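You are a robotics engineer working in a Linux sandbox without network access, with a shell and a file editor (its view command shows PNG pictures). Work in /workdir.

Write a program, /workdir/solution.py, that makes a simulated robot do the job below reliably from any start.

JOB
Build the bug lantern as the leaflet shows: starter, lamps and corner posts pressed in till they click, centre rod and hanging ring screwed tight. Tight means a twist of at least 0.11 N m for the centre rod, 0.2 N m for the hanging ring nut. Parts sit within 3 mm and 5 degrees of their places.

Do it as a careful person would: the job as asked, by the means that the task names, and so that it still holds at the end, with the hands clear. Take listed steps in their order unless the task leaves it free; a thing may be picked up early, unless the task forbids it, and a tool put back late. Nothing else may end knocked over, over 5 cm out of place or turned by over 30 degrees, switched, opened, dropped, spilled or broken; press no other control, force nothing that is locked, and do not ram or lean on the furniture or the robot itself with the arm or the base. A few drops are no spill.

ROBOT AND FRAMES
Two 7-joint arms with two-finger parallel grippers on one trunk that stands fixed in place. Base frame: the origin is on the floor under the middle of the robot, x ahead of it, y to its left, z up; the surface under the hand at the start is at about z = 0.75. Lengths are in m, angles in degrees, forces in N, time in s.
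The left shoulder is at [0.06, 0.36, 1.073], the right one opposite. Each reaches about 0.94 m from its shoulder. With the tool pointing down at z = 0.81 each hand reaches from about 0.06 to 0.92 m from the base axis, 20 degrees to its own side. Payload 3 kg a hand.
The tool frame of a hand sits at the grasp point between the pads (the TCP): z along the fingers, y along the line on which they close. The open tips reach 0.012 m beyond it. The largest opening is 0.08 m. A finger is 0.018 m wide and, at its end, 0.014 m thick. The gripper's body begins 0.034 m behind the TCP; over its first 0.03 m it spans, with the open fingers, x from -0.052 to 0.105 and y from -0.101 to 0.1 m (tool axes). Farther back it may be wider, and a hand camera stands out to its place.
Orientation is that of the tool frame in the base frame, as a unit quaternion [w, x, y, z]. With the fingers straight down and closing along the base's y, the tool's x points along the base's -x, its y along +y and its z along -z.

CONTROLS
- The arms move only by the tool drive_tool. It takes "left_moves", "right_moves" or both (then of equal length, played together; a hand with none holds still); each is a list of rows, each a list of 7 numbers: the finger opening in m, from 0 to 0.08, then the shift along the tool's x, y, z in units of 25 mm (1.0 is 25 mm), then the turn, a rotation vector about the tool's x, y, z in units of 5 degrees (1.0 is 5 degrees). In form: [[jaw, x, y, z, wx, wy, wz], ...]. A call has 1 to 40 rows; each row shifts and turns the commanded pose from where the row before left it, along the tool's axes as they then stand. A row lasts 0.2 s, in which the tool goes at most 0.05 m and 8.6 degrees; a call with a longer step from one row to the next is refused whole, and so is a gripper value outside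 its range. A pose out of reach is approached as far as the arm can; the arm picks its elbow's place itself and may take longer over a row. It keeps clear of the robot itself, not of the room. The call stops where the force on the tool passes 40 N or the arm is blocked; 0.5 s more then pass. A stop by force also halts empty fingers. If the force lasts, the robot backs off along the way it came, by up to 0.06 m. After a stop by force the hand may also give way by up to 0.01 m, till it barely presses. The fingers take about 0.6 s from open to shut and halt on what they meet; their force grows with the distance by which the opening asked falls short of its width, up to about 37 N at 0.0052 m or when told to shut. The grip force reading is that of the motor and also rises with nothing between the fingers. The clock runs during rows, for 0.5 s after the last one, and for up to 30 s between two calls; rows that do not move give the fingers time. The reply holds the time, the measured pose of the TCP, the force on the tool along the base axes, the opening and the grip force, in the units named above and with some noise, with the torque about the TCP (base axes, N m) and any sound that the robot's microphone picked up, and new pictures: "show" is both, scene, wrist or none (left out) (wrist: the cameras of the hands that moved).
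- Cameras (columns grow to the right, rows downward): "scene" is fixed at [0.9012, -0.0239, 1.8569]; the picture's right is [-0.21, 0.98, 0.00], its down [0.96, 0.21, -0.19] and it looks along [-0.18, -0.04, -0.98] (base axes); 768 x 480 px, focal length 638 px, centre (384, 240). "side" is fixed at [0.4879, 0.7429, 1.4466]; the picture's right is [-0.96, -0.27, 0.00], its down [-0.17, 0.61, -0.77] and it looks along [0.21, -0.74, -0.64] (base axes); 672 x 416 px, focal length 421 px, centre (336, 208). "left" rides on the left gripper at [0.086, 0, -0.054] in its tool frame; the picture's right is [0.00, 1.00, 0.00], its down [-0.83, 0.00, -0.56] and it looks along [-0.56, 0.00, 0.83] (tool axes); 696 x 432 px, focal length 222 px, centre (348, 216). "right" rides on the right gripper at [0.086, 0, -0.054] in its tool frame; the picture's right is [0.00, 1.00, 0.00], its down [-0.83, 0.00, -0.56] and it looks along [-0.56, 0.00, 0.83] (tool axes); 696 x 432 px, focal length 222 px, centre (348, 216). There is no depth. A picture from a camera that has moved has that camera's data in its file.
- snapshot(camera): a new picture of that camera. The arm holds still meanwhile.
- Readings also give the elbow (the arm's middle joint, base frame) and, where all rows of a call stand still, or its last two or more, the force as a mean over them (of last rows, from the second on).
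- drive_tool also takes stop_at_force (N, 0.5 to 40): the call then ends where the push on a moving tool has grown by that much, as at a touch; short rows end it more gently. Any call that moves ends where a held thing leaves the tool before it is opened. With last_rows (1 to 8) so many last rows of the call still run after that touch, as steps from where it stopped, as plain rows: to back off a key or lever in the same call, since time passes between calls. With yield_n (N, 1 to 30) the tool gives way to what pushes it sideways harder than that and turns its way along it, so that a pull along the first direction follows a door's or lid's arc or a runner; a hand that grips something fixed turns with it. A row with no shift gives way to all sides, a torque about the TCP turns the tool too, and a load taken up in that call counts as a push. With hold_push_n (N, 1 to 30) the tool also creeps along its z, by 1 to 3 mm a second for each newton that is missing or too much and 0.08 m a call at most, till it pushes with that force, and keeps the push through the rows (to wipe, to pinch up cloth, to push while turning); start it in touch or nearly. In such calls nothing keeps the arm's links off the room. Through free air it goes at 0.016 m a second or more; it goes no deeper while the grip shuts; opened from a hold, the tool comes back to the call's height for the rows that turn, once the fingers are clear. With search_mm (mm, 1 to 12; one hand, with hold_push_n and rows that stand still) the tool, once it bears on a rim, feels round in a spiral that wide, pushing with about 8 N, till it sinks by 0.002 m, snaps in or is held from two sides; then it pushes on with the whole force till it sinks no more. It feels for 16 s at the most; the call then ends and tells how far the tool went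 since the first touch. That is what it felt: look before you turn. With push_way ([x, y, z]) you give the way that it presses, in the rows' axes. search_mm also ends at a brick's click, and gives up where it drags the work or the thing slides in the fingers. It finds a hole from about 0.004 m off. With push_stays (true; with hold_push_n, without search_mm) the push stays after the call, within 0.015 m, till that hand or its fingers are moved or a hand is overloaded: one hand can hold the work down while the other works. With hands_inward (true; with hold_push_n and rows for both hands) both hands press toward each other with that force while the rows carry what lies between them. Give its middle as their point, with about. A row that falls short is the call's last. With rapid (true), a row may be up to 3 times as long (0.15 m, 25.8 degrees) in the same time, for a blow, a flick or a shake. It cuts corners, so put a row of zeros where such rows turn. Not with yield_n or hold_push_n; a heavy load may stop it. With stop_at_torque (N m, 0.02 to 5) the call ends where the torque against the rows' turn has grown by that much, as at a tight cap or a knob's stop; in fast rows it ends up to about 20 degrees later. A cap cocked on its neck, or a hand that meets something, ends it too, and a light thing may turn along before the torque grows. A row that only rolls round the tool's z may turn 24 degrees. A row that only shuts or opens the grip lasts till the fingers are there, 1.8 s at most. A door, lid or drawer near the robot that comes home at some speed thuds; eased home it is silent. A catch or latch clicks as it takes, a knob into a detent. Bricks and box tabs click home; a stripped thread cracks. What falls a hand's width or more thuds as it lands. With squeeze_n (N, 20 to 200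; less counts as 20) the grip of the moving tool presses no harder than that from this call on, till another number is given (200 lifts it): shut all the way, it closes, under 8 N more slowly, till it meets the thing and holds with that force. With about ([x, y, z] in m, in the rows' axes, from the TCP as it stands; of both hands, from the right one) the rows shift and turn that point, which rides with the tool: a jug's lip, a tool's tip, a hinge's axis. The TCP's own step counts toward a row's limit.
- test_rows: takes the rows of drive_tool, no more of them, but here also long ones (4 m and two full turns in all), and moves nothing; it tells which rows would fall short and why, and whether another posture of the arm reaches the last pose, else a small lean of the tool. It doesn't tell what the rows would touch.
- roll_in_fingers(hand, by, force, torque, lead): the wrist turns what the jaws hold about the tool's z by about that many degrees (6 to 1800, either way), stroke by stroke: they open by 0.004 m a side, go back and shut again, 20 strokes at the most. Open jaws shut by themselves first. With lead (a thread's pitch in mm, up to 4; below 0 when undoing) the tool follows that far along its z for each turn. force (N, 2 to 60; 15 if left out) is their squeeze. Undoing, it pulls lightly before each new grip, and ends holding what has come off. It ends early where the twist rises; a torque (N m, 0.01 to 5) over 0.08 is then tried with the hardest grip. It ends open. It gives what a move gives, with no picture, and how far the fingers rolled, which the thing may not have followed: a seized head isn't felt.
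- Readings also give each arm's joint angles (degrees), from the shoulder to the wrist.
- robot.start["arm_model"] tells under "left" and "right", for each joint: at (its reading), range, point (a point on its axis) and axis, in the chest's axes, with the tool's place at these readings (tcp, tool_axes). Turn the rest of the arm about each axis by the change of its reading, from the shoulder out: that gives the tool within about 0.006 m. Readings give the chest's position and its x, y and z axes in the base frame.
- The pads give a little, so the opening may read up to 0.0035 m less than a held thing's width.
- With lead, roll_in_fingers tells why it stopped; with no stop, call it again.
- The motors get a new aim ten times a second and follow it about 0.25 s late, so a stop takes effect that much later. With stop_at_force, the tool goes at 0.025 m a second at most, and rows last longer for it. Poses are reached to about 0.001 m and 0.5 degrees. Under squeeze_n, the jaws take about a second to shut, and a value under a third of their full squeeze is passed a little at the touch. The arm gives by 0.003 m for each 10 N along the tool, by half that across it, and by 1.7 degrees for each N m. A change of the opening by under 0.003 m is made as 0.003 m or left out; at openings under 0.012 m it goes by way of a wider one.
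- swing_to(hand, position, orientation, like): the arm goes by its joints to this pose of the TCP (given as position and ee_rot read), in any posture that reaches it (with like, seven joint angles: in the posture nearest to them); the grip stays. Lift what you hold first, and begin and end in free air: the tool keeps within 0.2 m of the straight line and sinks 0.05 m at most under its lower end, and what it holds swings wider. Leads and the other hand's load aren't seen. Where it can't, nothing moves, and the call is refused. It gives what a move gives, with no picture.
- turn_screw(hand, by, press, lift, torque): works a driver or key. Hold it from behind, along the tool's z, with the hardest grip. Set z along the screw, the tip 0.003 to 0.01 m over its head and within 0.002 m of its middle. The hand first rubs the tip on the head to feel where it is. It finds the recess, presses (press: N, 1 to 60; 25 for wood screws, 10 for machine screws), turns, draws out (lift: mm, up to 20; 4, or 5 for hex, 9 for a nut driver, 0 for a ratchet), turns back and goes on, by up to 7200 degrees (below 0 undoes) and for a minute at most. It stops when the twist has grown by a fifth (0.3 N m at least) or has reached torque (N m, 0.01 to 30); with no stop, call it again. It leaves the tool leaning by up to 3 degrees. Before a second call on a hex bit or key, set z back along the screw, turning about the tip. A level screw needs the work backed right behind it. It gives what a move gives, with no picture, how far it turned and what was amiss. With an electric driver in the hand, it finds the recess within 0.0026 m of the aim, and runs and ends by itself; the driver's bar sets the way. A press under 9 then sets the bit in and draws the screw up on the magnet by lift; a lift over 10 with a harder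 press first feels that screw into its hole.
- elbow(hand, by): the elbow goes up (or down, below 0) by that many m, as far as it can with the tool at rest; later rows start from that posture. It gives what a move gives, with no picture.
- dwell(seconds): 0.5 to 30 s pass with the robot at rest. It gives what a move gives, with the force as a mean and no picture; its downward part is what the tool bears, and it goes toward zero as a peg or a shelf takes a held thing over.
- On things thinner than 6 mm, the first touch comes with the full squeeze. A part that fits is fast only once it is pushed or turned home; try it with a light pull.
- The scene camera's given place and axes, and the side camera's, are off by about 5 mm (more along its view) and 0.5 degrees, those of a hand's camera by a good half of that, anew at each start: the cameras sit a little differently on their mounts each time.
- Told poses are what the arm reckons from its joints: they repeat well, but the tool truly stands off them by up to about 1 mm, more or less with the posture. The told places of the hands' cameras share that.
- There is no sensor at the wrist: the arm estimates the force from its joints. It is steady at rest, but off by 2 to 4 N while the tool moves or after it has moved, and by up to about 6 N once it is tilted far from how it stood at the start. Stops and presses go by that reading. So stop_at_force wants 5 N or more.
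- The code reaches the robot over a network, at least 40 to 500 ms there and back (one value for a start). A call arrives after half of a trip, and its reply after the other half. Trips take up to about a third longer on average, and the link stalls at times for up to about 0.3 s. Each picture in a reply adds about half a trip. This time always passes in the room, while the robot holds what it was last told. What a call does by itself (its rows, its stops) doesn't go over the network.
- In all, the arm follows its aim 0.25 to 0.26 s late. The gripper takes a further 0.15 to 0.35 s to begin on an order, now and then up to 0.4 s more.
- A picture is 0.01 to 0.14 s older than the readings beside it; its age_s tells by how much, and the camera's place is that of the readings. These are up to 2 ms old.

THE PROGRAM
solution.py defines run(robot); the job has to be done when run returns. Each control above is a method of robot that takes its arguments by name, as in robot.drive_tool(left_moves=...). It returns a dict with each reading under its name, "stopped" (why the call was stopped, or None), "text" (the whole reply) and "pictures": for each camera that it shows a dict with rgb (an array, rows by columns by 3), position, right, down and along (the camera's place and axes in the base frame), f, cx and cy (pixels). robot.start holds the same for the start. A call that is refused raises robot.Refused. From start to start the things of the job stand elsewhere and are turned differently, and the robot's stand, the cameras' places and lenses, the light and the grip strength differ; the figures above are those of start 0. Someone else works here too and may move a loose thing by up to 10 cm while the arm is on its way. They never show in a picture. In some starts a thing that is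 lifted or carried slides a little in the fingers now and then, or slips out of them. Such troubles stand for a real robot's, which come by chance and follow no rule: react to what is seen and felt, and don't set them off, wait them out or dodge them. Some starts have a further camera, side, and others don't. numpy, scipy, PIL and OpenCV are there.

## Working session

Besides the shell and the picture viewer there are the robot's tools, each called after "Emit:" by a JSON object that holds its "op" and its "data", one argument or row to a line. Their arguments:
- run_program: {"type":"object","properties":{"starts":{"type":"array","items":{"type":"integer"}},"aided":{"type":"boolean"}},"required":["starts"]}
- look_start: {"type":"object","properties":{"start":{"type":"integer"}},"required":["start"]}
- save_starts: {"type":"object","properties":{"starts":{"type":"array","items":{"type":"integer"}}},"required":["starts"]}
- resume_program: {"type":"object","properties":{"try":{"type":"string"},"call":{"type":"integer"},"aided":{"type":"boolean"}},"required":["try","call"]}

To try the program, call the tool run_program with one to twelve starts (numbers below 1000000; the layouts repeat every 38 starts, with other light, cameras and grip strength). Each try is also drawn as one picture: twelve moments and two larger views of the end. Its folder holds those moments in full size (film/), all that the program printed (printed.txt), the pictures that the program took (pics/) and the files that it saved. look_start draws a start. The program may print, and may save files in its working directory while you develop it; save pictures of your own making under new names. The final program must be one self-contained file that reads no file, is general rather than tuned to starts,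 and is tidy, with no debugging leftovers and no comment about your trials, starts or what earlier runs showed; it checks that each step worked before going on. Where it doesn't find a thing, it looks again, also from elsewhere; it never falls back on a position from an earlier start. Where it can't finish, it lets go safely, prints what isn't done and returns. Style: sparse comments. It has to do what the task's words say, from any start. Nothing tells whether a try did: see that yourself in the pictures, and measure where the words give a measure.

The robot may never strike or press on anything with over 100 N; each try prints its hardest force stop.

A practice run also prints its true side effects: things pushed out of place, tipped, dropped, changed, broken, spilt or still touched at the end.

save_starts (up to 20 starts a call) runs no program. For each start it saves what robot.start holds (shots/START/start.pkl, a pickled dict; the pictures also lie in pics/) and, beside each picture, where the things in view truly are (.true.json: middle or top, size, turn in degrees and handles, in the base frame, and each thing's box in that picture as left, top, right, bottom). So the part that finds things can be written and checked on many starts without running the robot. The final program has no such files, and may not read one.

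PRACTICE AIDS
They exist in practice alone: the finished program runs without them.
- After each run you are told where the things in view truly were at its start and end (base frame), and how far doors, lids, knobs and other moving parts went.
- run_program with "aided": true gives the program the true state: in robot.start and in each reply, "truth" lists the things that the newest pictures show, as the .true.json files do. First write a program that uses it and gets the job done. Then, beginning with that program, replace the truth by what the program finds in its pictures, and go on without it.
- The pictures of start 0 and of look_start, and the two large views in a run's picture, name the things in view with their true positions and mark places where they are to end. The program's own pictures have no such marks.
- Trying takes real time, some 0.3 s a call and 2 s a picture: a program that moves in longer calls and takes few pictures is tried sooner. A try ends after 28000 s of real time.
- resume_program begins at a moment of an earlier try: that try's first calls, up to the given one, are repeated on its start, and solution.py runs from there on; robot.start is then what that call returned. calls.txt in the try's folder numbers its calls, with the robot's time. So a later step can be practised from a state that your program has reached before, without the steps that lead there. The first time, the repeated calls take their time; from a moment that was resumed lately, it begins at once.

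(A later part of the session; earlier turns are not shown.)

```bash
cd /workdir; cat runs/009_start3/log.txt runs/009_start41/log.txt | cut -c1-420
```

```text
rod
w19 t7.6 r [ 0.8056 -0.2741  1.0009] err [0.6 0.9 0.9] 0.11 F [0.5, -0.5, -0.1] T [0.02, 0.01, -0.1] gap 0.0301 0.0  
w26 t10.1 r [ 0.8055 -0.274   0.9   ] err [0.5 1.  0. ] 0.11 F [0.2, 0.3, 0.8] T [-0.05, 0.03, -0.07] gap 0.0301 0.1  
w35 t12.7 r [ 0.8063 -0.2739  0.8799] err [ 1.3  1.1 14.9] 0.11 F [0.9, 1.3, 1.3] T [-0.15, 0.03, -0.02] gap 0.0301 0.2 stopped in row 1 (right hand): the force on the tool changed by as much as was asked; the commanded pose now lies on the row's line, as far along as the tool got 
w46 t14.4 r [ 0.8041 -0.2753  0.8832] err [-0.9 -0.3 -0.8] 0.11 F [1.8, 0.6, -0.4] T [0.01, 0.13, -0.09] gap 0.0301 0.1  
w56 t16.3 r [ 0.8041 -0.2753  0.8833] err [-0.9 -0.3 -0.7] 0.00 F [1.6, 0.6, -0.3] T [0.0, 0.1, -0.09] gap 0.0056 44.1  
w67 t17.9 r [ 0.8043 -0.2751  0.9634] err [-0.7 -0.1 -0.6] 0.11 F [0.7, -0.1, -0.8] T [-0.08, 0.01, -0.07] gap 0.0056 43.6  
w83 t20.9 r [0.6912 0.0546 0.939 ] err [-1.6 -0.9 -0.2] 0.11 F [1.0, -0.3, -0.2] T [-0.15, 0.33, -0.11] gap 0.0056 43.9  
[([0.692, 0.055, 0.89], 0.0, 0)]
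w102 t23.9 r [0.6919 0.0553 0.9158] err [-0.9 -0.2 16.6] 0.11 F [-0.1, 0.1, 1.8] T [0.02, 0.14, -0.11] gap 0.0056 44.3 stopped in row 1 (right hand): the force on the tool changed by as much as was asked; the commanded pose now lies on the row's line, as far along as the tool got 
[([0.693, 0.055, 0.866], 1.0, 0)]
z0 0.12919999999999998
w131 t28.9 r [0.6918 0.0552 0.9158] err [-0.1 -0.1  0. ] 0.26 F [1.3, 0.7, 1.0] T [-0.18, 0.17, -0.12] gap 0.0056 43.6 stopped in row 11 (right hand): it sank and bears again, or is held from two sides; the commanded pose is now the measured one {'the right tool went since the first touch': [-0.0002, -0.0002, 0.0]}
[([0.693, 0.055, 0.866], 1.0, 0)]
roll_in_fingers {'by': 360, 'lead': 1.0, 'torque': 0.14, 'force': 20}
w255 t56.7 r [0.693  0.0552 0.9137]  F [0.8, -0.1, -0.6] T [-0.03, -0.06, -0.16] gap 0.0126 0.1  {'fingers rolled': 360.0, 'strokes': 3}
[([0.693, 0.055, 0.865], 1.0, 0)]
[([0.693, 0.055, 0.773], -92.0, 0)]
roll_in_fingers {'by': 1080, 'lead': 1.0, 'torque': 0.14, 'force': 20}
w510 t116.6 r [0.6929 0.0555 0.9119]  F [1.0, -0.6, -0.1] T [0.12, 0.08, -0.28] gap 0.0126 0.0  {'fingers rolled': 970.0, 'strokes': 6}
[([0.693, 0.055, 0.863], 119.0, 0)]
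[([0.693, 0.055, 0.773], -92.0, 0)]
roll_in_fingers {'by': 1080, 'lead': 1.0, 'torque': 0.14, 'force': 20}
w811 t176.9 r [0.6939 0.0535 0.9088]  F [0.1, 0.3, 0.1] T [-0.04, -0.19, -0.18] gap 0.0126 0.0  {'fingers rolled': 900.0, 'strokes': 6}
[([0.693, 0.055, 0.86], 19.0, 0)]
[([0.693, 0.055, 0.773], -92.0, 0)]
roll_in_fingers {'by': 1080, 'lead': 1.0, 'torque': 0.14, 'force': 20}
w1082 t246.5 r [0.6926 0.0553 0.9092]  F [1.8, -1.1, 0.1] T [0.24, 0.12, 0.04] gap 0.0126 0.1  {'fingers rolled': 900.0, 'strokes': 6}
[([0.693, 0.055, 0.86], 17.0, 0)]
[([0.693, 0.055, 0.773], -92.0, 0)]
w1088 t248.5 r [0.6926 0.0553 0.9091] err [ 0.   0.  -0.1] 0.00 F [2.0, -1.2, 0.0] T [0.24, 0.14, 0.03] gap 0.0056 44.2  
w1094 t249.9 r [0.6926 0.0553 0.9091] err [ 0.   0.  -0.1] 0.24 F [1.8, -2.4, 0.5] T [0.24, 0.2, -0.21] gap 0.0056 43.9  
w1101 t251.3 r [0.6926 0.0551 0.9091] err [ 0.  -0.2 -0.1] 0.20 F [1.8, -1.8, 0.5] T [0.08, 0.1, -0.1] gap 0.0056 44.1  
w1108 t252.7 r [0.6927 0.0553 0.9092] err [0.1 0.  0. ] 0.26 F [0.0, -2.0, 2.1] T [0.12, -0.13, -0.27] gap 0.0054 43.4  
w1116 t254.3 r [0.6926 0.0553 0.9093] err [0.  0.  0.1] 0.15 F [1.2, -3.2, 0.7] T [0.21, 0.16, 0.01] gap 0.0054 44.3  
w1123 t255.8 r [0.6928 0.0553 0.9097] err [0.2 0.  0.5] 0.22 F [2.2, -2.6, 2.4] T [-0.05, 0.27, 0.03] gap 0.0054 44.2  
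w1131 t257.2 r [0.6927 0.0553 0.9097] err [ 0.1  0.  -3.5] 0.20 F [2.9, -3.1, -6.8] T [0.01, 0.27, -0.02] gap 0.0054 44.5  
[([0.693, 0.055, 0.86], 5.0, 0)]
[([0.693, 0.055, 0.773], -92.0, 0)]
starter
w14 t6.2 r [ 0.6199 -0.3548  0.9502] err [-0.1  0.2  0.2] 0.23 F [0.3, 1.2, -0.9] T [-0.17, 0.01, 0.07] gap 0.04 0.0  
w20 t8.0 r [ 0.6194 -0.3554  0.7859] err [-0.6 -0.4 -0.1] 0.00 F [-1.0, -3.3, -0.4] T [0.31, -0.2, 0.11] gap 0.04 0.0  
w27 t9.7 r [ 0.6193 -0.3554  0.7859] err [-0.7 -0.4 -0.1] 0.00 F [-0.9, -3.3, -0.5] T [0.31, -0.19, 0.11] gap 0.0196 39.6  
w37 t11.2 r [ 0.6195 -0.355   0.8864] err [-0.5  0.   0.4] 0.11 F [-0.2, -1.0, 0.8] T [0.07, 0.01, -0.06] gap 0.0196 40.0  
w50 t13.9 r [0.6452 0.0566 0.88  ] err [0.4 0.  0. ] 0.11 F [-0.3, -1.5, 0.3] T [0.12, -0.07, 0.11] gap 0.0196 39.9  
w58 t15.6 r [0.6448 0.0569 0.8283] err [-0.   0.3  0.3] 0.00 F [-1.3, 0.4, -1.2] T [-0.05, -0.07, 0.05] gap 0.0196 40.2  
w64 t16.9 r [0.6448 0.0571 0.825 ] err [-0.   0.5  0. ] 0.00 F [-1.1, -0.3, 0.0] T [-0.03, -0.1, 0.08] gap 0.0196 40.5  
w70 t18.0 r [0.6449 0.0569 0.8225] err [0.1 0.3 0.5] 0.00 F [-0.9, -0.2, 0.2] T [-0.08, -0.04, 0.1] gap 0.0196 40.1  
w75 t19.1 r [0.6447 0.057  0.8198] err [-0.1  0.4  0.8] 0.00 F [-1.2, -0.4, 1.0] T [-0.14, 0.0, 0.14] gap 0.0196 40.1  
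w80 t20.1 r [0.6446 0.057  0.8198] err [-0.2  0.4  1.8] 0.00 F [-1.2, -0.5, 2.4] T [-0.17, -0.04, 0.14] gap 0.0196 39.6  
w85 t21.2 r [0.6447 0.057  0.8176] err [-0.1  0.4  0.6] 0.00 F [0.6, 0.0, 0.3] T [-0.08, 0.1, 0.1] gap 0.0196 40.1  
w90 t22.3 r [0.6444 0.0567 0.8167] err [-0.4  0.1  0.7] 0.00 F [0.6, -0.5, -0.1] T [-0.04, 0.1, 0.1] gap 0.0196 40.1  
w96 t23.4 r [0.6443 0.0569 0.8157] err [-0.5  0.3  0.7] 0.00 F [0.0, -0.5, -0.4] T [-0.04, 0.02, 0.09] gap 0.0196 39.9  
w101 t24.4 r [0.6445 0.057  0.8147] err [-0.3  0.4  0.7] 0.00 F [0.0, -0.8, -0.2] T [0.03, 0.05, 0.11] gap 0.0196 40.4  
w107 t25.5 r [0.6444 0.0571 0.8136] err [-0.4  0.5  0.6] 0.00 F [0.1, -0.4, -0.2] T [-0.01, 0.04, 0.1] gap 0.0196 39.3  
w112 t26.6 r [0.6445 0.0571 0.8133] err [-0.3  0.5  1.3] 0.00 F [-0.6, -0.3, 1.6] T [0.02, -0.03, 0.1] gap 0.0196 39.8  
w117 t27.7 r [0.6445 0.0572 0.8133] err [-0.3  0.6  2.3] 0.00 F [-1.3, -0.8, 4.1] T [0.0, -0.02, 0.1] gap 0.0196 39.9  
w122 t28.7 r [0.6446 0.0572 0.8132] err [-0.2  0.6  3.2] 0.11 F [-3.4, -0.9, 6.1] T [0.0, 0.04, 0.1] gap 0.0196 39.8  
w127 t29.8 r [0.6446 0.0573 0.8132] err [-0.2  0.7  4.2] 0.00 F [-3.3, -2.4, 7.8] T [-0.03, 0.02, 0.1] gap 0.0196 39.7  
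w132 t30.9 r [0.6446 0.0572 0.8131] err [-0.2  0.6  5.1] 0.11 F [-5.2, -2.0, 9.7] T [-0.03, 0.06, 0.11] gap 0.0196 39.9  
w138 t32.0 r [0.6446 0.0573 0.8131] err [0.  0.1 1. ] 0.11 F [-4.8, -3.6, 11.3] T [-0.06, 0.07, 0.1] gap 0.0196 40.5  
w145 t33.0 r [0.6446 0.0572 0.8131] err [0. 0. 2.] 0.00 F [-6.8, -3.3, 13.3] T [-0.06, 0.08, 0.1] gap 0.0196 39.6  
w152 t34.1 r [0.644  0.0571 0.8119] err [-0.6 -0.1  1.8] 0.11 F [-7.7, -5.2, 14.0] T [-0.04, -0.02, 0.12] gap 0.0196 39.5  {'heard': 'snap'}
w157 t35.2 r [0.644  0.0571 0.812 ] err [-0.6 -0.1  2.9] 0.16 F [-8.3, -4.1, 15.4] T [-0.02, 0.01, 0.11] gap 0.0196 40.1  
w164 t36.3 r [0.6441 0.0571 0.812 ] err [-0.5 -0.1  3.9] 0.20 F [-9.2, -4.7, 17.2] T [-0.02, 0.02, 0.08] gap 0.0196 39.6  
w171 t37.4 r [0.6441 0.0571 0.812 ] err [-0.5 -0.1  4.9] 0.16 F [-9.7, -5.3, 18.9] T [-0.04, 0.07, 0.09] gap 0.0196 39.9  
w178 t38.4 r [0.6441 0.0571 0.812 ] err [-0.5 -0.1  5.9] 0.16 F [-10.5, -5.9, 20.7] T [-0.05, 0.07, 0.1] gap 0.0196 40.1  
w184 t39.5 r [0.6442 0.0571 0.812 ] err [0.1 0.  1. ] 0.11 F [-11.5, -6.4, 22.4] T [-0.06, 0.05, 0.1] gap 0.0196 39.5  
w190 t40.6 r [0.6442 0.0571 0.8119] err [0.1 0.  1.9] 0.16 F [-12.2, -7.1, 24.2] T [-0.07, 0.05, 0.11] gap 0.0196 40.2  
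w197 t41.6 r [0.6443 0.0572 0.8118] err [0.2 0.1 2.8] 0.26 F [-13.0, -7.7, 26.1] T [-0.1, 0.04, 0.09] gap 0.0196 40.4  
w204 t42.7 r [0.6444 0.0572 0.8118] err [0.3 0.1 3.8] 0.23 F [-14.1, -8.3, 27.8] T [-0.09, 0.03, 0.1] gap 0.0196 40.2  
[([0.645, 0.057, 0.797], 0.0, 0)]
w218 t44.5 r [0.6445 0.0572 0.8117] err [0.4 0.1 0.7] 0.26 F [-11.0, -7.8, 22.6] T [-0.06, -0.03, 0.08] gap 0.0196 40.0  
w226 t45.8 r [0.6444 0.0572 0.8117] err [ 0.3  0.1 -2.3] 0.26 F [-8.7, -6.1, 17.1] T [-0.02, -0.1, 0.08] gap 0.0196 40.5  
w233 t47.1 r [0.6444 0.0572 0.8117] err [ 0.3  0.1 -5.3] 0.36 F [-6.6, -4.8, 11.7] T [0.04, -0.18, 0.17] gap 0.0196 39.7  
[([0.645, 0.057, 0.797], 0.0, 0)]
[([0.693, 0.056, 0.773], -91.0, 0)]
w242 t49.4 r [0.6443 0.0571 0.8117] err [-0.1 -0.1  0. ] 0.11 F [-1.7, -0.8, 0.4] T [0.03, -0.13, 0.12] gap 0.0305 0.1  
w245 t50.7 r [0.6453 0.0562 0.9059] err [ 0.9 -1.  -5.8] 0.41 F [-1.1, 0.7, -0.8] T [-0.17, -0.2, 0.05] gap 0.0305 0.1  
[([0.645, 0.057, 0.797], 0.0, 0)]
```

```bash
cd /workdir; cat runs/009_start79/log.txt runs/009_start117/log.txt runs/009_start193/log.txt runs/009_start231/log.txt | sed -e 's/the commanded pose now lies.*//' -e 's/T \[[^]]*\]//' -e 's/the force on the tool changed by as much as was asked/FS/'| cut -c1-330
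```

```text
post
w18 t6.8 l [0.7952 0.2114 0.9796] err [ 0.2  1.4 -0.4] 0.11 F [0.2, 1.0, -0.1]  gap 0.0401 0.1  
w25 t9.1 l [0.7951 0.2107 0.8622] err [0.1 0.7 0.2] 0.11 F [0.9, 0.0, -1.3]  gap 0.0401 0.1  
w35 t10.7 l [0.7951 0.2107 0.8621] err [0.1 0.7 0.1] 0.11 F [0.9, 0.0, -1.2]  gap 0.0199 43.2  
w50 t12.3 l [0.795  0.211  0.9919] err [ 0.   1.  -0.1] 0.11 F [0.7, -0.5, -0.2]  gap 0.0199 43.0  
w59 t13.7 l [0.7595 0.1189 0.9901] err [ 0.2 -0.1  0.1] 0.22 F [2.0, -0.9, -1.0]  gap 0.0199 42.9  
w67 t15.2 l [0.7597 0.1196 0.9096] err [ 0.4  0.6 -0.4] 0.22 F [1.3, -0.4, -1.1]  gap 0.0199 43.2  
[([0.759, 0.12, 0.862], -1.0, 1), ([0.795, 0.29, 0.814], 0.0, 0), ([0.795, 0.37, 0.814], 0.0, 0), ([0.795, 0.45, 0.814], 0.0, 0)]
w80 t16.6 l [0.7592 0.1198 0.9062] err [-0.1  0.8 -0.8] 0.22 F [1.6, -0.8, -0.8]  gap 0.0199 43.4  
w86 t17.6 l [0.7595 0.1196 0.9034] err [ 0.2  0.6 -0.6] 0.22 F [1.3, -1.2, -0.2]  gap 0.0199 42.9  
w93 t18.6 l [0.7596 0.1197 0.9003] err [ 0.3  0.7 -0.7] 0.22 F [0.7, -1.1, -0.5]  gap 0.0199 42.7  
w101 t19.6 l [0.7599 0.1199 0.898 ] err [0.6 0.9 0. ] 0.15 F [1.4, 0.3, -0.1]  gap 0.0199 42.6  
w110 t20.6 l [0.7599 0.1197 0.8948] err [ 0.6  0.7 -0.2] 0.15 F [0.5, -0.1, -0.2]  gap 0.0199 43.1  
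w117 t21.6 l [0.7599 0.12   0.8935] err [ 0.6  1.  -0.5] 0.22 F [0.7, -0.5, -0.3]  gap 0.0199 43.6  
w126 t22.6 l [0.7598 0.1193 0.8923] err [ 0.5  0.3 -0.7] 0.22 F [1.2, 0.8, -0.7]  gap 0.0199 43.2  
w135 t23.6 l [0.76   0.1194 0.8922] err [0.7 0.4 0.2] 0.15 F [0.5, 0.3, -0.1]  gap 0.0199 43.2  
w143 t24.6 l [0.7599 0.1195 0.8907] err [ 0.6  0.5 -0.3] 0.15 F [0.5, -0.3, -0.3]  gap 0.0199 43.1  
w149 t25.6 l [0.7601 0.1195 0.8893] err [ 0.8  0.5 -0.7] 0.12 F [0.2, -0.6, 0.1]  gap 0.0199 42.7  
w155 t26.6 l [0.7602 0.1195 0.889 ] err [0.9 0.5 0. ] 0.17 F [0.2, -0.7, 1.7]  gap 0.0199 43.1  
w162 t27.6 l [0.7602 0.1195 0.889 ] err [0.9 0.5 1. ] 0.17 F [0.1, -0.8, 2.8]  gap 0.0199 43.0  
w170 t28.6 l [0.7603 0.1194 0.889 ] err [1.  0.4 2. ] 0.17 F [-0.3, -0.6, 4.6]  gap 0.0199 42.9  
w177 t29.6 l [0.7606 0.1193 0.889 ] err [1.3 0.3 3. ] 0.12 F [-0.5, -0.4, 6.1]  gap 0.0199 43.2  
w185 t30.6 l [0.76   0.1193 0.8889] err [0.7 0.3 3.9] 0.26 F [0.9, 0.0, 6.8]  gap 0.0199 42.8  
w193 t31.6 l [0.7606 0.1192 0.8889] err [1.3 0.2 4.9] 0.04 F [-0.4, 0.0, 8.5]  gap 0.0199 43.1  
w201 t32.7 l [0.7602 0.1192 0.8889] err [-0.4  0.   1. ] 0.26 F [0.4, 0.5, 9.9]  gap 0.0199 42.6  
w210 t33.7 l [0.7607 0.1193 0.8892] err [0.1 0.1 2.3] 0.16 F [-1.5, 0.8, 11.9]  gap 0.0199 43.2  
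w218 t34.7 l [0.7604 0.1192 0.8892] err [-0.2  0.   3.3] 0.16 F [-0.6, 0.7, 13.0]  gap 0.0199 43.1  
w225 t35.7 l [0.7607 0.1194 0.8891] err [0.1 0.2 4.2] 0.16 F [-1.8, 0.3, 14.6]  gap 0.0199 43.2  
w232 t36.7 l [0.7605 0.1192 0.8891] err [-0.1  0.   5.2] 0.16 F [-1.4, 0.7, 16.1]  gap 0.0199 42.7  
w240 t37.7 l [0.7609 0.1193 0.8891] err [0.4 0.1 1. ] 0.16 F [-2.4, 0.3, 18.0]  gap 0.0199 43.1  
w249 t38.7 l [0.7609 0.119  0.8891] err [ 0.4 -0.2  2. ] 0.11 F [-2.3, 1.0, 19.5]  gap 0.0199 43.1  
w258 t39.7 l [0.761  0.1188 0.889 ] err [ 0.5 -0.4  2.9] 0.11 F [-2.5, 1.5, 21.3]  gap 0.0199 42.9  
w266 t40.7 l [0.7608 0.119  0.889 ] err [ 0.3 -0.2  3.9] 0.11 F [-1.6, 0.7, 22.4]  gap 0.0199 43.3  
[([0.761, 0.12, 0.841], -1.0, 0), ([0.795, 0.29, 0.814], 0.0, 0), ([0.795, 0.37, 0.814], 0.0, 0), ([0.795, 0.45, 0.814], 0.0, 0)]
[([0.693, 0.056, 0.773], -91.0, 0)]
w285 t43.1 l [0.7604 0.1191 0.8892] err [-0.1 -0.1  4.1] 0.23 F [0.2, -1.0, 0.0]  gap 0.035 0.1  
w289 t44.3 l [0.7596 0.1195 0.9743] err [ -0.9   0.3 -10.8] 0.32 F [0.5, -0.3, -0.4]  gap 0.035 0.0  
w293 t45.7 l [0.7953 0.2899 0.9808] err [ 0.3 -0.1  0.8] 0.11 F [-0.5, 0.8, -0.3]  gap 0.0401 0.1  
w298 t47.3 l [0.7958 0.2903 0.8633] err [0.8 0.3 1.3] 0.28 F [0.8, 0.3, -1.3]  gap 0.0401 0.1  
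w309 t49.0 l [0.7958 0.2903 0.8633] err [0.8 0.3 1.3] 0.34 F [0.8, 0.2, -1.3]  gap 0.0199 42.9  
w322 t50.5 l [0.7948 0.2901 0.9932] err [-0.2  0.1  1.2] 0.34 F [-0.4, -0.1, -1.0]  gap 0.0199 43.1  
w335 t52.5 l [0.6292 0.1222 0.99  ] err [-0.1  0.2  0. ] 0.35 F [1.9, -1.1, -0.6]  gap 0.0199 42.5  
w344 t54.1 l [0.6296 0.122  0.9105] err [0.3 0.  0.5] 0.27 F [1.2, -1.5, -1.7]  gap 0.0199 43.1  
[([0.76, 0.12, 0.841], -1.0, 0), ([0.629, 0.122, 0.861], -1.0, 0), ([0.795, 0.37, 0.814], 0.0, 0), ([0.795, 0.45, 0.814], 0.0, 0)]
w361 t56.2 l [0.6297 0.1224 0.8904] err [ 0.4  0.4 15.4] 0.27 F [0.6, -0.7, 0.7]  gap 0.0199 43.1 stopped in row 1 (left hand): FS; 
w508 t73.4 l [0.6323 0.1229 0.89  ] err [ 2.6  0.5 -0.4] 1.28 F [-4.4, -1.5, 8.2]  gap 0.0199 42.6  {'the left tool went since the first touch': [0.0022, 0.0008, -0.0004]}
[([0.76, 0.12, 0.841], -1.0, 0), ([0.63, 0.124, 0.841], -2.0, 2), ([0.795, 0.37, 0.814], 0.0, 0), ([0.795, 0.45, 0.814], 0.0, 0)]
[([0.693, 0.056, 0.773], -91.0, 0)]
w523 t75.4 l [0.6322 0.123  0.8903] err [-0.1  0.1  0.3] 0.16 F [-0.5, -1.4, -0.7]  gap 0.035 0.0  
w530 t76.6 l [0.6323 0.1234 0.9853] err [ 0.   0.5 -4.7] 1.04 F [-0.6, -0.4, -2.1]  gap 0.035 0.0  
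w535 t78.2 l [0.6645 0.3094 0.9776] err [-3.5  1.4 -2.4] 1.17 F [0.8, -1.2, 0.1]  gap 0.03 0.1  
w540 t79.8 l [0.6651 0.3098 0.8464] err [-2.9  1.8 -3.6] 1.26 F [1.0, 0.7, -0.4]  gap 0.03 0.1  
w555 t81.4 l [0.6652 0.3093 0.8474] err [-2.8  1.3 -2.6] 0.65 F [2.1, -1.4, 0.4]  gap 0.0034 43.2  
w576 t83.1 l [0.6633 0.3093 1.0071] err [-4.7  1.3 -2.9] 1.33 F [1.0, 0.7, -2.5]  gap 0.0034 42.7  
w588 t84.8 l [0.6947 0.12   1.0101] err [ 0.4 -0.5  0.1] 0.04 F [0.3, 0.0, -0.7]  gap 0.0034 42.8  
w598 t86.2 l [0.6945 0.1202 0.9957] err [ 0.2 -0.3 -0.3] 0.12 F [-0.3, -0.6, -1.0]  gap 0.0034 42.4  
[([0.666, 0.459, 0.806], 0.0, 0), ([0.667, 0.409, 0.806], 0.0, 0), ([0.667, 0.359, 0.806], 0.0, 0), ([0.697, 0.12, 0.954], -1.0, 0)]
w648 t91.8 l [0.694  0.1202 0.8881] err [-0.3 -0.3 12.1] 0.26 F [-1.7, -1.4, -1.0]  gap 0.0034 43.1 stopped in row 3 (left hand): FS; 
[([0.666, 0.459, 0.806], 0.0, 0), ([0.667, 0.409, 0.806], 0.0, 0), ([0.667, 0.359, 0.806], 0.0, 0), ([0.697, 0.121, 0.847], -1.0, 1)]
w664 t93.6 l [0.6941 0.1201 0.8881] err [ 0.1 -0.1  0. ] 0.11 F [0.2, -1.7, -1.6]  gap 0.0203 0.0  
w668 t94.8 l [0.6939 0.1206 0.9869] err [-0.1  0.4 -1.2] 0.16 F [0.1, -0.6, -2.1]  gap 0.0203 0.1  
[([0.666, 0.459, 0.806], 0.0, 0), ([0.667, 0.409, 0.806], 0.0, 0), ([0.667, 0.359, 0.806], 0.0, 0), ([0.695, 0.121, 0.846], -1.0, 0)]
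grid
w22 t8.4 l [0.667  0.206  0.9803] err [-1.   2.   0.3] 0.11 F [0.4, 1.1, 0.1]  gap 0.0295 0.1  
w29 t11.0 l [0.667 0.205 0.848] err [-1.  1.  0.] 0.11 F [1.2, 2.1, 0.1]  gap 0.0295 0.1  
w39 t12.8 l [0.6671 0.2049 0.848 ] err [-0.9  0.9  0. ] 0.11 F [1.2, 1.4, 0.2]  gap 0.003 33.0  
w54 t14.5 l [0.6674 0.2058 0.9782] err [-0.6  1.8  0.2] 0.16 F [0.0, 0.9, -0.9]  gap 0.003 32.7  
w74 t17.7 l [0.7202 0.0557 0.9805] err [-0.6  0.8  0.5] 0.33 F [0.9, 1.6, -1.6]  gap 0.003 33.3  
w86 t19.4 l [0.7197 0.0559 0.8955] err [-1.1  1.   0.5] 0.33 F [1.0, 1.2, -1.0]  gap 0.003 33.0  
[([0.668, 0.254, 0.804], 0.0, 0), ([0.72, 0.055, 0.852], -91.0, 0)]
w104 t21.4 l [0.7199 0.0558 0.8929] err [-0.9  0.9  0.9] 0.33 F [1.0, 0.9, -0.9]  gap 0.003 32.7  
w112 t22.6 l [0.7197 0.0558 0.89  ] err [-1.1  0.9  1. ] 0.37 F [0.6, 1.7, -0.3]  gap 0.003 33.1  
w120 t23.7 l [0.72   0.0556 0.89  ] err [-0.8  0.7  4. ] 0.37 F [0.3, 1.6, 4.3]  gap 0.003 33.1  
w129 t24.9 l [0.7208 0.0555 0.8895] err [0.  0.6 6.5] 0.42 F [-0.2, 1.2, 9.4]  gap 0.003 33.3  
w138 t26.2 l [0.7203 0.0559 0.8799] err [-0.5  0.4 -6.6] 0.36 F [0.4, 1.8, -1.0]  gap 0.003 32.8  
w145 t27.4 l [0.7205 0.0561 0.8779] err [0.2 0.2 1. ] 0.11 F [0.0, 1.4, -0.2]  gap 0.003 33.0  
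w151 t28.5 l [0.7209 0.0558 0.8749] err [ 0.6 -0.1  1. ] 0.11 F [0.0, 2.0, -0.7]  gap 0.003 33.1  
w157 t29.7 l [0.7204 0.0562 0.8741] err [0.1 0.3 3.2] 0.16 F [1.0, 2.6, 3.5]  gap 0.003 32.8  
w165 t30.8 l [0.7209 0.0561 0.8741] err [0.6 0.2 6.2] 0.20 F [0.0, 2.5, 7.4]  gap 0.003 32.6  
w173 t32.0 l [0.7214 0.056  0.8739] err [ 0.5 -0.1  2.8] 0.11 F [-0.3, 3.1, 12.6]  gap 0.003 33.0  
w181 t33.2 l [0.722  0.0558 0.8739] err [ 1.1 -0.3  5.8] 0.26 F [-1.1, 4.7, 16.6]  gap 0.003 33.4  
[([0.668, 0.254, 0.804], 0.0, 0), ([0.722, 0.055, 0.83], -91.0, 0)]
w199 t35.7 l [0.7224 0.0552 0.8738] err [ 0.4 -0.6 -0.1] 0.23 F [-0.7, 2.0, -1.1]  gap 0.02 0.0  
w207 t37.0 l [0.7208 0.0567 0.9628] err [ -1.2   0.9 -11.1] 0.23 F [1.4, 1.8, -0.7]  gap 0.02 0.2  
[([0.668, 0.254, 0.804], 0.0, 0), ([0.722, 0.055, 0.83], -91.0, 0)]
base
w9 t3.8 r [0.7217 0.0543 0.9516] err [ 0.9 -0.6  1.6] 0.27 F [0.3, 1.9, 0.5]  gap 0.03 0.1  
w29 t10.9 r [0.721  0.0545 0.8043] err [ 0.2 -0.4 11.3] 0.18 F [-0.3, 1.3, 0.2]  gap 0.03 0.4 stopped in row 5 (right hand): FS; 
w41 t13.3 r [0.7212 0.0544 0.8043] err [ 0.2 -0.1  0. ] 0.00 F [2.3, 0.5, 1.2]  gap 0.0096 46.8  
w52 t15.2 r [0.7208 0.055  0.8097] err [-0.2  0.5 -4.6] 0.23 F [-0.9, 1.2, -12.0]  gap 0.0096 47.1  
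[([0.693, 0.056, 0.777], -91.0, 3)]
w57 t16.2 r [0.7222 0.0549 0.9076] err [  1.2   0.4 -26.7] 0.37 F [0.1, 1.8, 1.5]  gap 0.0 36.2 stopped in row 3 (right hand): the held thing left the tool; the commanded pose is now the measured one 
[([0.694, 0.056, 0.773], -91.0, 0)]
w68 t19.9 r [0.6297 0.0277 0.9071] err [ 0.3 -0.3 -0.5] 0.15 F [0.1, 0.8, -1.5]  gap 0.0 36.1  
w75 t21.6 r [0.6298 0.0281 0.8062] err [ 0.4  0.1 13.6] 0.24 F [1.9, 0.4, 3.1]  gap 0.0 36.0 stopped in row 3 (right hand): the force on the tool passed its limit at 40 N (the readings are from after the stop); the commanded pose is now the measured one {'stops so far': '1, the hardest at 40 N'}
w81 t22.7 r [0.6295 0.0278 0.8062] err [-0.3 -0.3 20. ] 0.11 F [1.3, 0.1, 0.9]  gap 0.0 35.5 stopped in row 1 (right hand): FS; 
w89 t24.2 r [0.6295 0.0278 0.8062] err [0. 0. 0.] 0.00 F [1.3, 0.6, 0.1]  gap 0.03 0.0  {'stops so far': '1, the hardest at 40 N'}
w94 t25.6 r [0.6301 0.0285 0.9562] err [0.6 0.7 0. ] 0.11 F [0.4, -0.2, 0.2]  gap 0.03 0.1  {'stops so far': '1, the hardest at 40 N'}
[([0.694, 0.056, 0.773], -91.0, 0)]
lamp
w6 t2.1 r [ 0.6991 -0.1998  1.0514] err [-0.9  0.2  1.4] 0.11 F [0.2, 1.0, 0.6]  gap 0.08 0.1  
w11 t4.3 r [ 0.8015 -0.2599  0.9901] err [0.3 0.1 0.4] 0.14 F [-2.0, 1.6, 1.8]  gap 0.08 0.1  
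w19 t6.5 r [ 0.8382 -0.2264  0.8538] err [-0.2  0.2  0.7] 0.22 F [-1.2, 0.0, 1.5]  gap 0.08 0.1  
w25 t7.5 r [ 0.8425 -0.2247  0.8492] err [-21.9 -21.5  56.7] 0.15 F [-1.3, 0.3, 3.5]  gap 0.08 0.1 stopped in row 2 (right hand): the force on the tool passed its limit at 40 N (the readings are from after the stop); the commanded pose is now the measured one {'stops so far': '1, the hardest at 40 N'}
w34 t9.0 r [ 0.8439 -0.2242  0.8489] err [-31.7 -31.1  82.4] 0.25 F [-0.8, 0.9, 2.6]  gap 0.08 0.2 stopped in row 1 (right hand): FS; 
w44 t10.8 r [ 0.8431 -0.2237  0.8493] err [-0.8  0.5  0.4] 0.36 F [-0.4, 0.9, 5.0]  gap 0.06 0.1  {'stops so far': '1, the hardest at 40 N'}
[([0.874, -0.203, 0.758], -99.0, 92), ([0.879, -0.329, 0.758], -112.0, 92)]
w54 t12.6 r [ 0.8429 -0.2245  0.849 ] err [-1.  -0.3  0.1] 0.19 F [-0.5, 1.3, 5.1]  gap 0.05 0.1  {'stops so far': '1, the hardest at 40 N'}
[([0.874, -0.203, 0.758], -99.0, 92), ([0.879, -0.329, 0.758], -112.0, 92)]
w61 t13.9 r [ 0.8428 -0.2246  0.8493] err [-1.1 -0.4  0.4] 0.32 F [-0.3, 1.5, 5.7]  gap 0.04 0.1  {'stops so far': '1, the hardest at 40 N'}
[([0.874, -0.203, 0.758], -99.0, 92), ([0.879, -0.329, 0.758], -112.0, 92)]
w67 t15.2 r [ 0.8431 -0.224   0.8492] err [-0.8  0.2  0.3] 0.32 F [-0.4, 1.3, 6.4]  gap 0.03 0.2  {'stops so far': '1, the hardest at 40 N'}
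[([0.874, -0.203, 0.758], -99.0, 92), ([0.879, -0.329, 0.758], -112.0, 92)]
w73 t16.6 r [ 0.8428 -0.2245  0.8491] err [-1.1 -0.3  0.2] 0.25 F [-0.5, 1.4, 5.0]  gap 0.0 33.7  {'stops so far': '1, the hardest at 40 N'}
[([0.874, -0.203, 0.758], -99.0, 92), ([0.879, -0.329, 0.758], -112.0, 92)]
w87 t19.1 r [ 0.8245 -0.2405  0.8896] err [-0.8  0.4 -2.6] 0.58 F [-1.8, 1.3, 1.6]  gap 0.0 33.6  {'stops so far': '1, the hardest at 40 N'}
[([0.874, -0.203, 0.758], -99.0, 92), ([0.879, -0.329, 0.758], -112.0, 92)]
w97 t20.9 r [ 0.8418 -0.2244  0.8493] err [-1.4  0.5 -1.3] 0.28 F [-2.3, 0.6, 3.0]  gap 0.0 33.9  {'stops so far': '1, the hardest at 40 N'}
w104 t22.6 r [ 0.8418 -0.2244  0.8492] err [-1.4  0.5 -1.4] 0.38 F [-1.9, 0.8, 3.6]  gap 0.0602 0.2  {'stops so far': '1, the hardest at 40 N'}
w110 t24.2 r [ 0.7858 -0.2757  0.9772] err [-1.6 -0.6 -3.3] 0.49 F [-1.3, 0.1, 0.0]  gap 0.0602 0.0  {'stops so far': '1, the hardest at 40 N'}
[([0.874, -0.203, 0.758], -99.0, 92), ([0.879, -0.329, 0.758], -112.0, 92)]
```

```bash
cd /workdir; ls; ls tmp runs; cat tmp/lib0.py; cat tmp/kin.py; cat tmp/geo.py; cat tmp/show.py
```

```text
pics
runs
shots
solution.py
start0
tmp
runs:
003_start3
004_start3
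005_start3
006_start3
007_start3
007_start7
009_start117
009_start193
009_start231
009_start3
009_start41
009_start79

tmp:
a.jpg
a.png
b.jpg
ba.py
c.py
geo.py
kin.py
lib0.py
m0.jpg
m12.jpg
m24.jpg
m36.jpg
mont.py
show.py
truth.py
import numpy as np, cv2, pickle, json, time
from scipy.spatial.transform import Rotation as Rot
def Rq(q): return Rot.from_quat([q[1],q[2],q[3],q[0]]).as_matrix()
def Rz(d): return Rot.from_euler('z',d,degrees=True).as_matrix()
def Ry(d): return Rot.from_euler('y',d,degrees=True).as_matrix()
def Rx(d): return Rot.from_euler('x',d,degrees=True).as_matrix()
DOWN=np.diag([-1.,1,-1])
CAM=np.array([0.086,0,-0.054]);AL=np.array([-0.5625,0,0.8268])
T0=time.time()
class Bot:
    def __init__(s,robot):
        s.r=robot; s.last=robot.start; s.jaw={h:(0.08 if s.last[h+'_grasp_force']<5 else 0.) for h in ('left','right')}; s.log=[]
        s.cmd={h:s.pose(h) for h in s.jaw}
    def pose(s,h): return np.array(s.last[h+'_position']),Rq(s.last[h+'_ee_rot'])
    def rows(s,h,p,R,jaw=None,step=0.045,ang=8.0):
        p0,R0=s.cmd[h]
        if jaw is not None: s.jaw[h]=jaw
        rv=Rot.from_matrix(R0.T@R).as_rotvec()
        n=max(1,int(np.ceil(max(np.linalg.norm(p-p0)/step,np.degrees(np.linalg.norm(rv))/ang))))
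        out=[];Rc=R0
        for i in range(n):
            d=Rc.T@(p-p0)/n
            out.append([s.jaw[h],*(d/0.025),*(np.degrees(rv)/n/5)])
            Rc=Rc@Rot.from_rotvec(rv/n).as_matrix()
        s.cmd[h]=(p,R)
        return [[float(v) for v in r] for r in out]
    def go(s,h,p=None,R=None,jaw=None,step=0.045,ang=8.0,quiet=False,still=0,d=None,**k):
        if p is None: p=s.cmd[h][0]+(0 if d is None else np.array(d))
        p=np.array(p,float)
        if R is None: R=s.cmd[h][1]
        rows=s.rows(h,p,R,jaw,step,ang)+[[s.jaw[h],0,0,0,0,0,0]]*still
        for i in range(0,len(rows),40):
            s.last=s.r.drive_tool(**{h+'_moves':rows[i:i+40]},**k)
            if s.last['stopped']: break
        if not quiet or s.last['stopped']: s.rep(h,p,R)
        if s.last['stopped'] or 'hold_push_n' in k or np.linalg.norm(s.pose(h)[0]-p)>0.005: s.cmd[h]=s.pose(h)
        return s.last
    def rep(s,h,p=None,R=None):
        q,Q=s.pose(h)
        e='' if p is None else 'err %s %.2f'%(np.round((q-p)*1000,1),np.degrees(Rot.from_matrix(Q.T@R).magnitude()))
        std=('position','ee_rot','wrist_force','torque','finger_gap','grasp_force','joint angles','elbow','mean force','axes','z of','time_s','text','truth','pictures','stopped')
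        print('w%.0f t%.1f'%(time.time()-T0,s.last['time_s']),h[0],q,e,'F',s.last[h+'_wrist_force'],'T',s.last[h+'_torque'],'gap',s.last[h+'_finger_gap'],s.last[h+'_grasp_force'],s.last['stopped'] or '',{k:v for k,v in s.last.items() if not k.endswith(std) and not k.startswith('stopped')} or '')
    def snap(s,c,tag=''):
        r=s.r.snapshot(camera=c);pic=r['pictures'][c]
        pic.update(tag=tag,h=c,poses={h:s.pose(h) for h in s.jaw},truth=r.get('truth'))
        if c in s.jaw: pic.update(p=s.pose(c)[0],R=s.pose(c)[1],gap=s.last[c+'_finger_gap'],q=s.last[c+'_joint angles'])
        s.log.append(pic)
        return pic
    def save(s): pickle.dump(s.log,open('views.pkl','wb'))
    def truth(s,name): return [t for t in s.last['truth'] if t['name']==name]
import builtins
LOG=open('log.txt','w')
def print(*a,**k): builtins.print(*a,**k,file=LOG,flush=True)
def rodr(a,t):
    K=np.array([[0,-a[2],a[1]],[a[2],0,-a[0]],[-a[1],a[0],0]])
    return np.eye(3)+np.sin(t)*K+(1-np.cos(t))*K@K
class Kin:
    def __init__(s,start,h):
        m=start['arm_model'][h];c=np.array(start['chest position']);A=np.array(start['chest axes']).T
        s.q0=np.radians(m['at']);s.lim=np.radians(m['range'])
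        s.P=np.array(m['point'])@A.T+c;s.W=np.array(m['axis'])@A.T;s.W/=np.linalg.norm(s.W,axis=1)[:,None]
        s.p=A@np.array(m['tcp'])+c;s.R=A@np.array(m['tool_axes']).T
    def fk(s,q):
        R=np.eye(3);t=np.zeros(3);P=[];W=[]
        for i in range(7):
            P.append(R@s.P[i]+t);W.append(R@s.W[i])
            Q=rodr(s.W[i],q[i]-s.q0[i]);t=t+R@(s.P[i]-Q@s.P[i]);R=R@Q
        return R@s.p+t,R@s.R,np.array(P),np.array(W)
    def ik(s,p,R,q,it=60):
        q=np.array(q,float);lo=s.lim[:,0]+0.03;hi=s.lim[:,1]-0.03;lo[3]=np.radians(30)
        for _ in range(it):
            x,Q,P,W=s.fk(q)
            e=np.r_[p-x,0.3*Rot.from_matrix(R@Q.T).as_rotvec()]
            if np.linalg.norm(e)<2e-4: return q,0.
            J=np.r_[np.cross(W,x-P).T,0.3*W.T]
            for k in range(2):
                d=J.T@np.linalg.solve(J@J.T+1e-4*np.eye(6),e)
                bad=((q+d<lo)&(q<=lo+1e-6))|((q+d>hi)&(q>=hi-1e-6))
                if not bad.any():break
                J=J*(~bad)
            q=np.clip(q+d*min(1,0.3/(np.abs(d).max()+1e-9)),lo,hi)
        return q,np.linalg.norm(e)
import pickle,numpy as np,cv2
np.set_printoptions(precision=4,suppress=True,linewidth=200)
def ray(p,u,v):
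    r=np.array(p['along'])+np.array(p['right'])*(u-p['cx'])/p['f']+np.array(p['down'])*(v-p['cy'])/p['f'];return np.array(p['position']),r/np.linalg.norm(r)
def tri(obs):
    A=np.zeros((3,3));b=np.zeros(3)
    for p,u,v in obs:
        o,r=ray(p,u,v);M=np.eye(3)-np.outer(r,r);A+=M;b+=M@o
    return np.linalg.solve(A,b)
def onz(p,u,v,z):
    o,r=ray(p,u,v);return o+r*(z-o[2])/r[2]
def proj(p,X):
    d=np.asarray(X)-np.array(p['position']);z=d@np.array(p['along'])
    return np.stack([p['cx']+p['f']*(d@np.array(p['right']))/z,p['cy']+p['f']*(d@np.array(p['down']))/z],-1)
from scipy.spatial.transform import Rotation as Rot
def Rz(d): return Rot.from_euler('z',d,degrees=True).as_matrix()
def fix(v,t,r):
    C=np.c_[v['right'],v['down'],v['along']];w=dict(v)
    w['position']=v['position']+C@np.array(t)/1000;C=C@Rot.from_rotvec(np.radians(r)).as_matrix()
    w['right'],w['down'],w['along']=C.T;return w
def ortho(v,O,ex,ey,w,h,res=0.0002,grid=0.01):
    a=np.arange(-w,w,res);b=np.arange(h,-h,-res);A,B=np.meshgrid(a,b)
    X=np.array(O)+A[...,None]*np.array(ex)+B[...,None]*np.array(ey);uv=proj(v,X).astype(np.float32)-0.5
    im=cv2.remap(v['rgb'][:,:,::-1],uv[...,0],uv[...,1],cv2.INTER_CUBIC);im=(255*(im/255.)**0.65).astype(np.uint8)
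    if grid:
        for x in np.arange(-20,21)*grid:
            for y in np.arange(-20,21)*grid:
                cv2.circle(im,(int(round((x+w)/res)),int(round((h-y)/res))),2 if abs(x*y)<1e-9 else 1,(0,0,255),-1)
    return im
import pickle,sys,cv2,numpy as np
V=pickle.load(open(sys.argv[1],'rb'));k=float(sys.argv[2]);cols=int(sys.argv[3])
x0,y0,x1,y1=map(int,sys.argv[4].split(','))
ims=[]
for i in map(int,sys.argv[5:]):
    im=V[i]['rgb'][y0:y1,x0:x1,::-1]
    im=(255*(im/255.)**0.7).astype(np.uint8)
    im=cv2.resize(im,None,fx=k,fy=k,interpolation=cv2.INTER_CUBIC);cv2.putText(im,str(i),(5,25),0,0.9,(0,255,255),2);ims.append(im)
while len(ims)%cols: ims.append(ims[0]*0)
cv2.imwrite('/workdir/tmp/a.jpg',np.vstack([np.hstack(ims[i:i+cols]) for i in range(0,len(ims),cols)]),[1,92])
```

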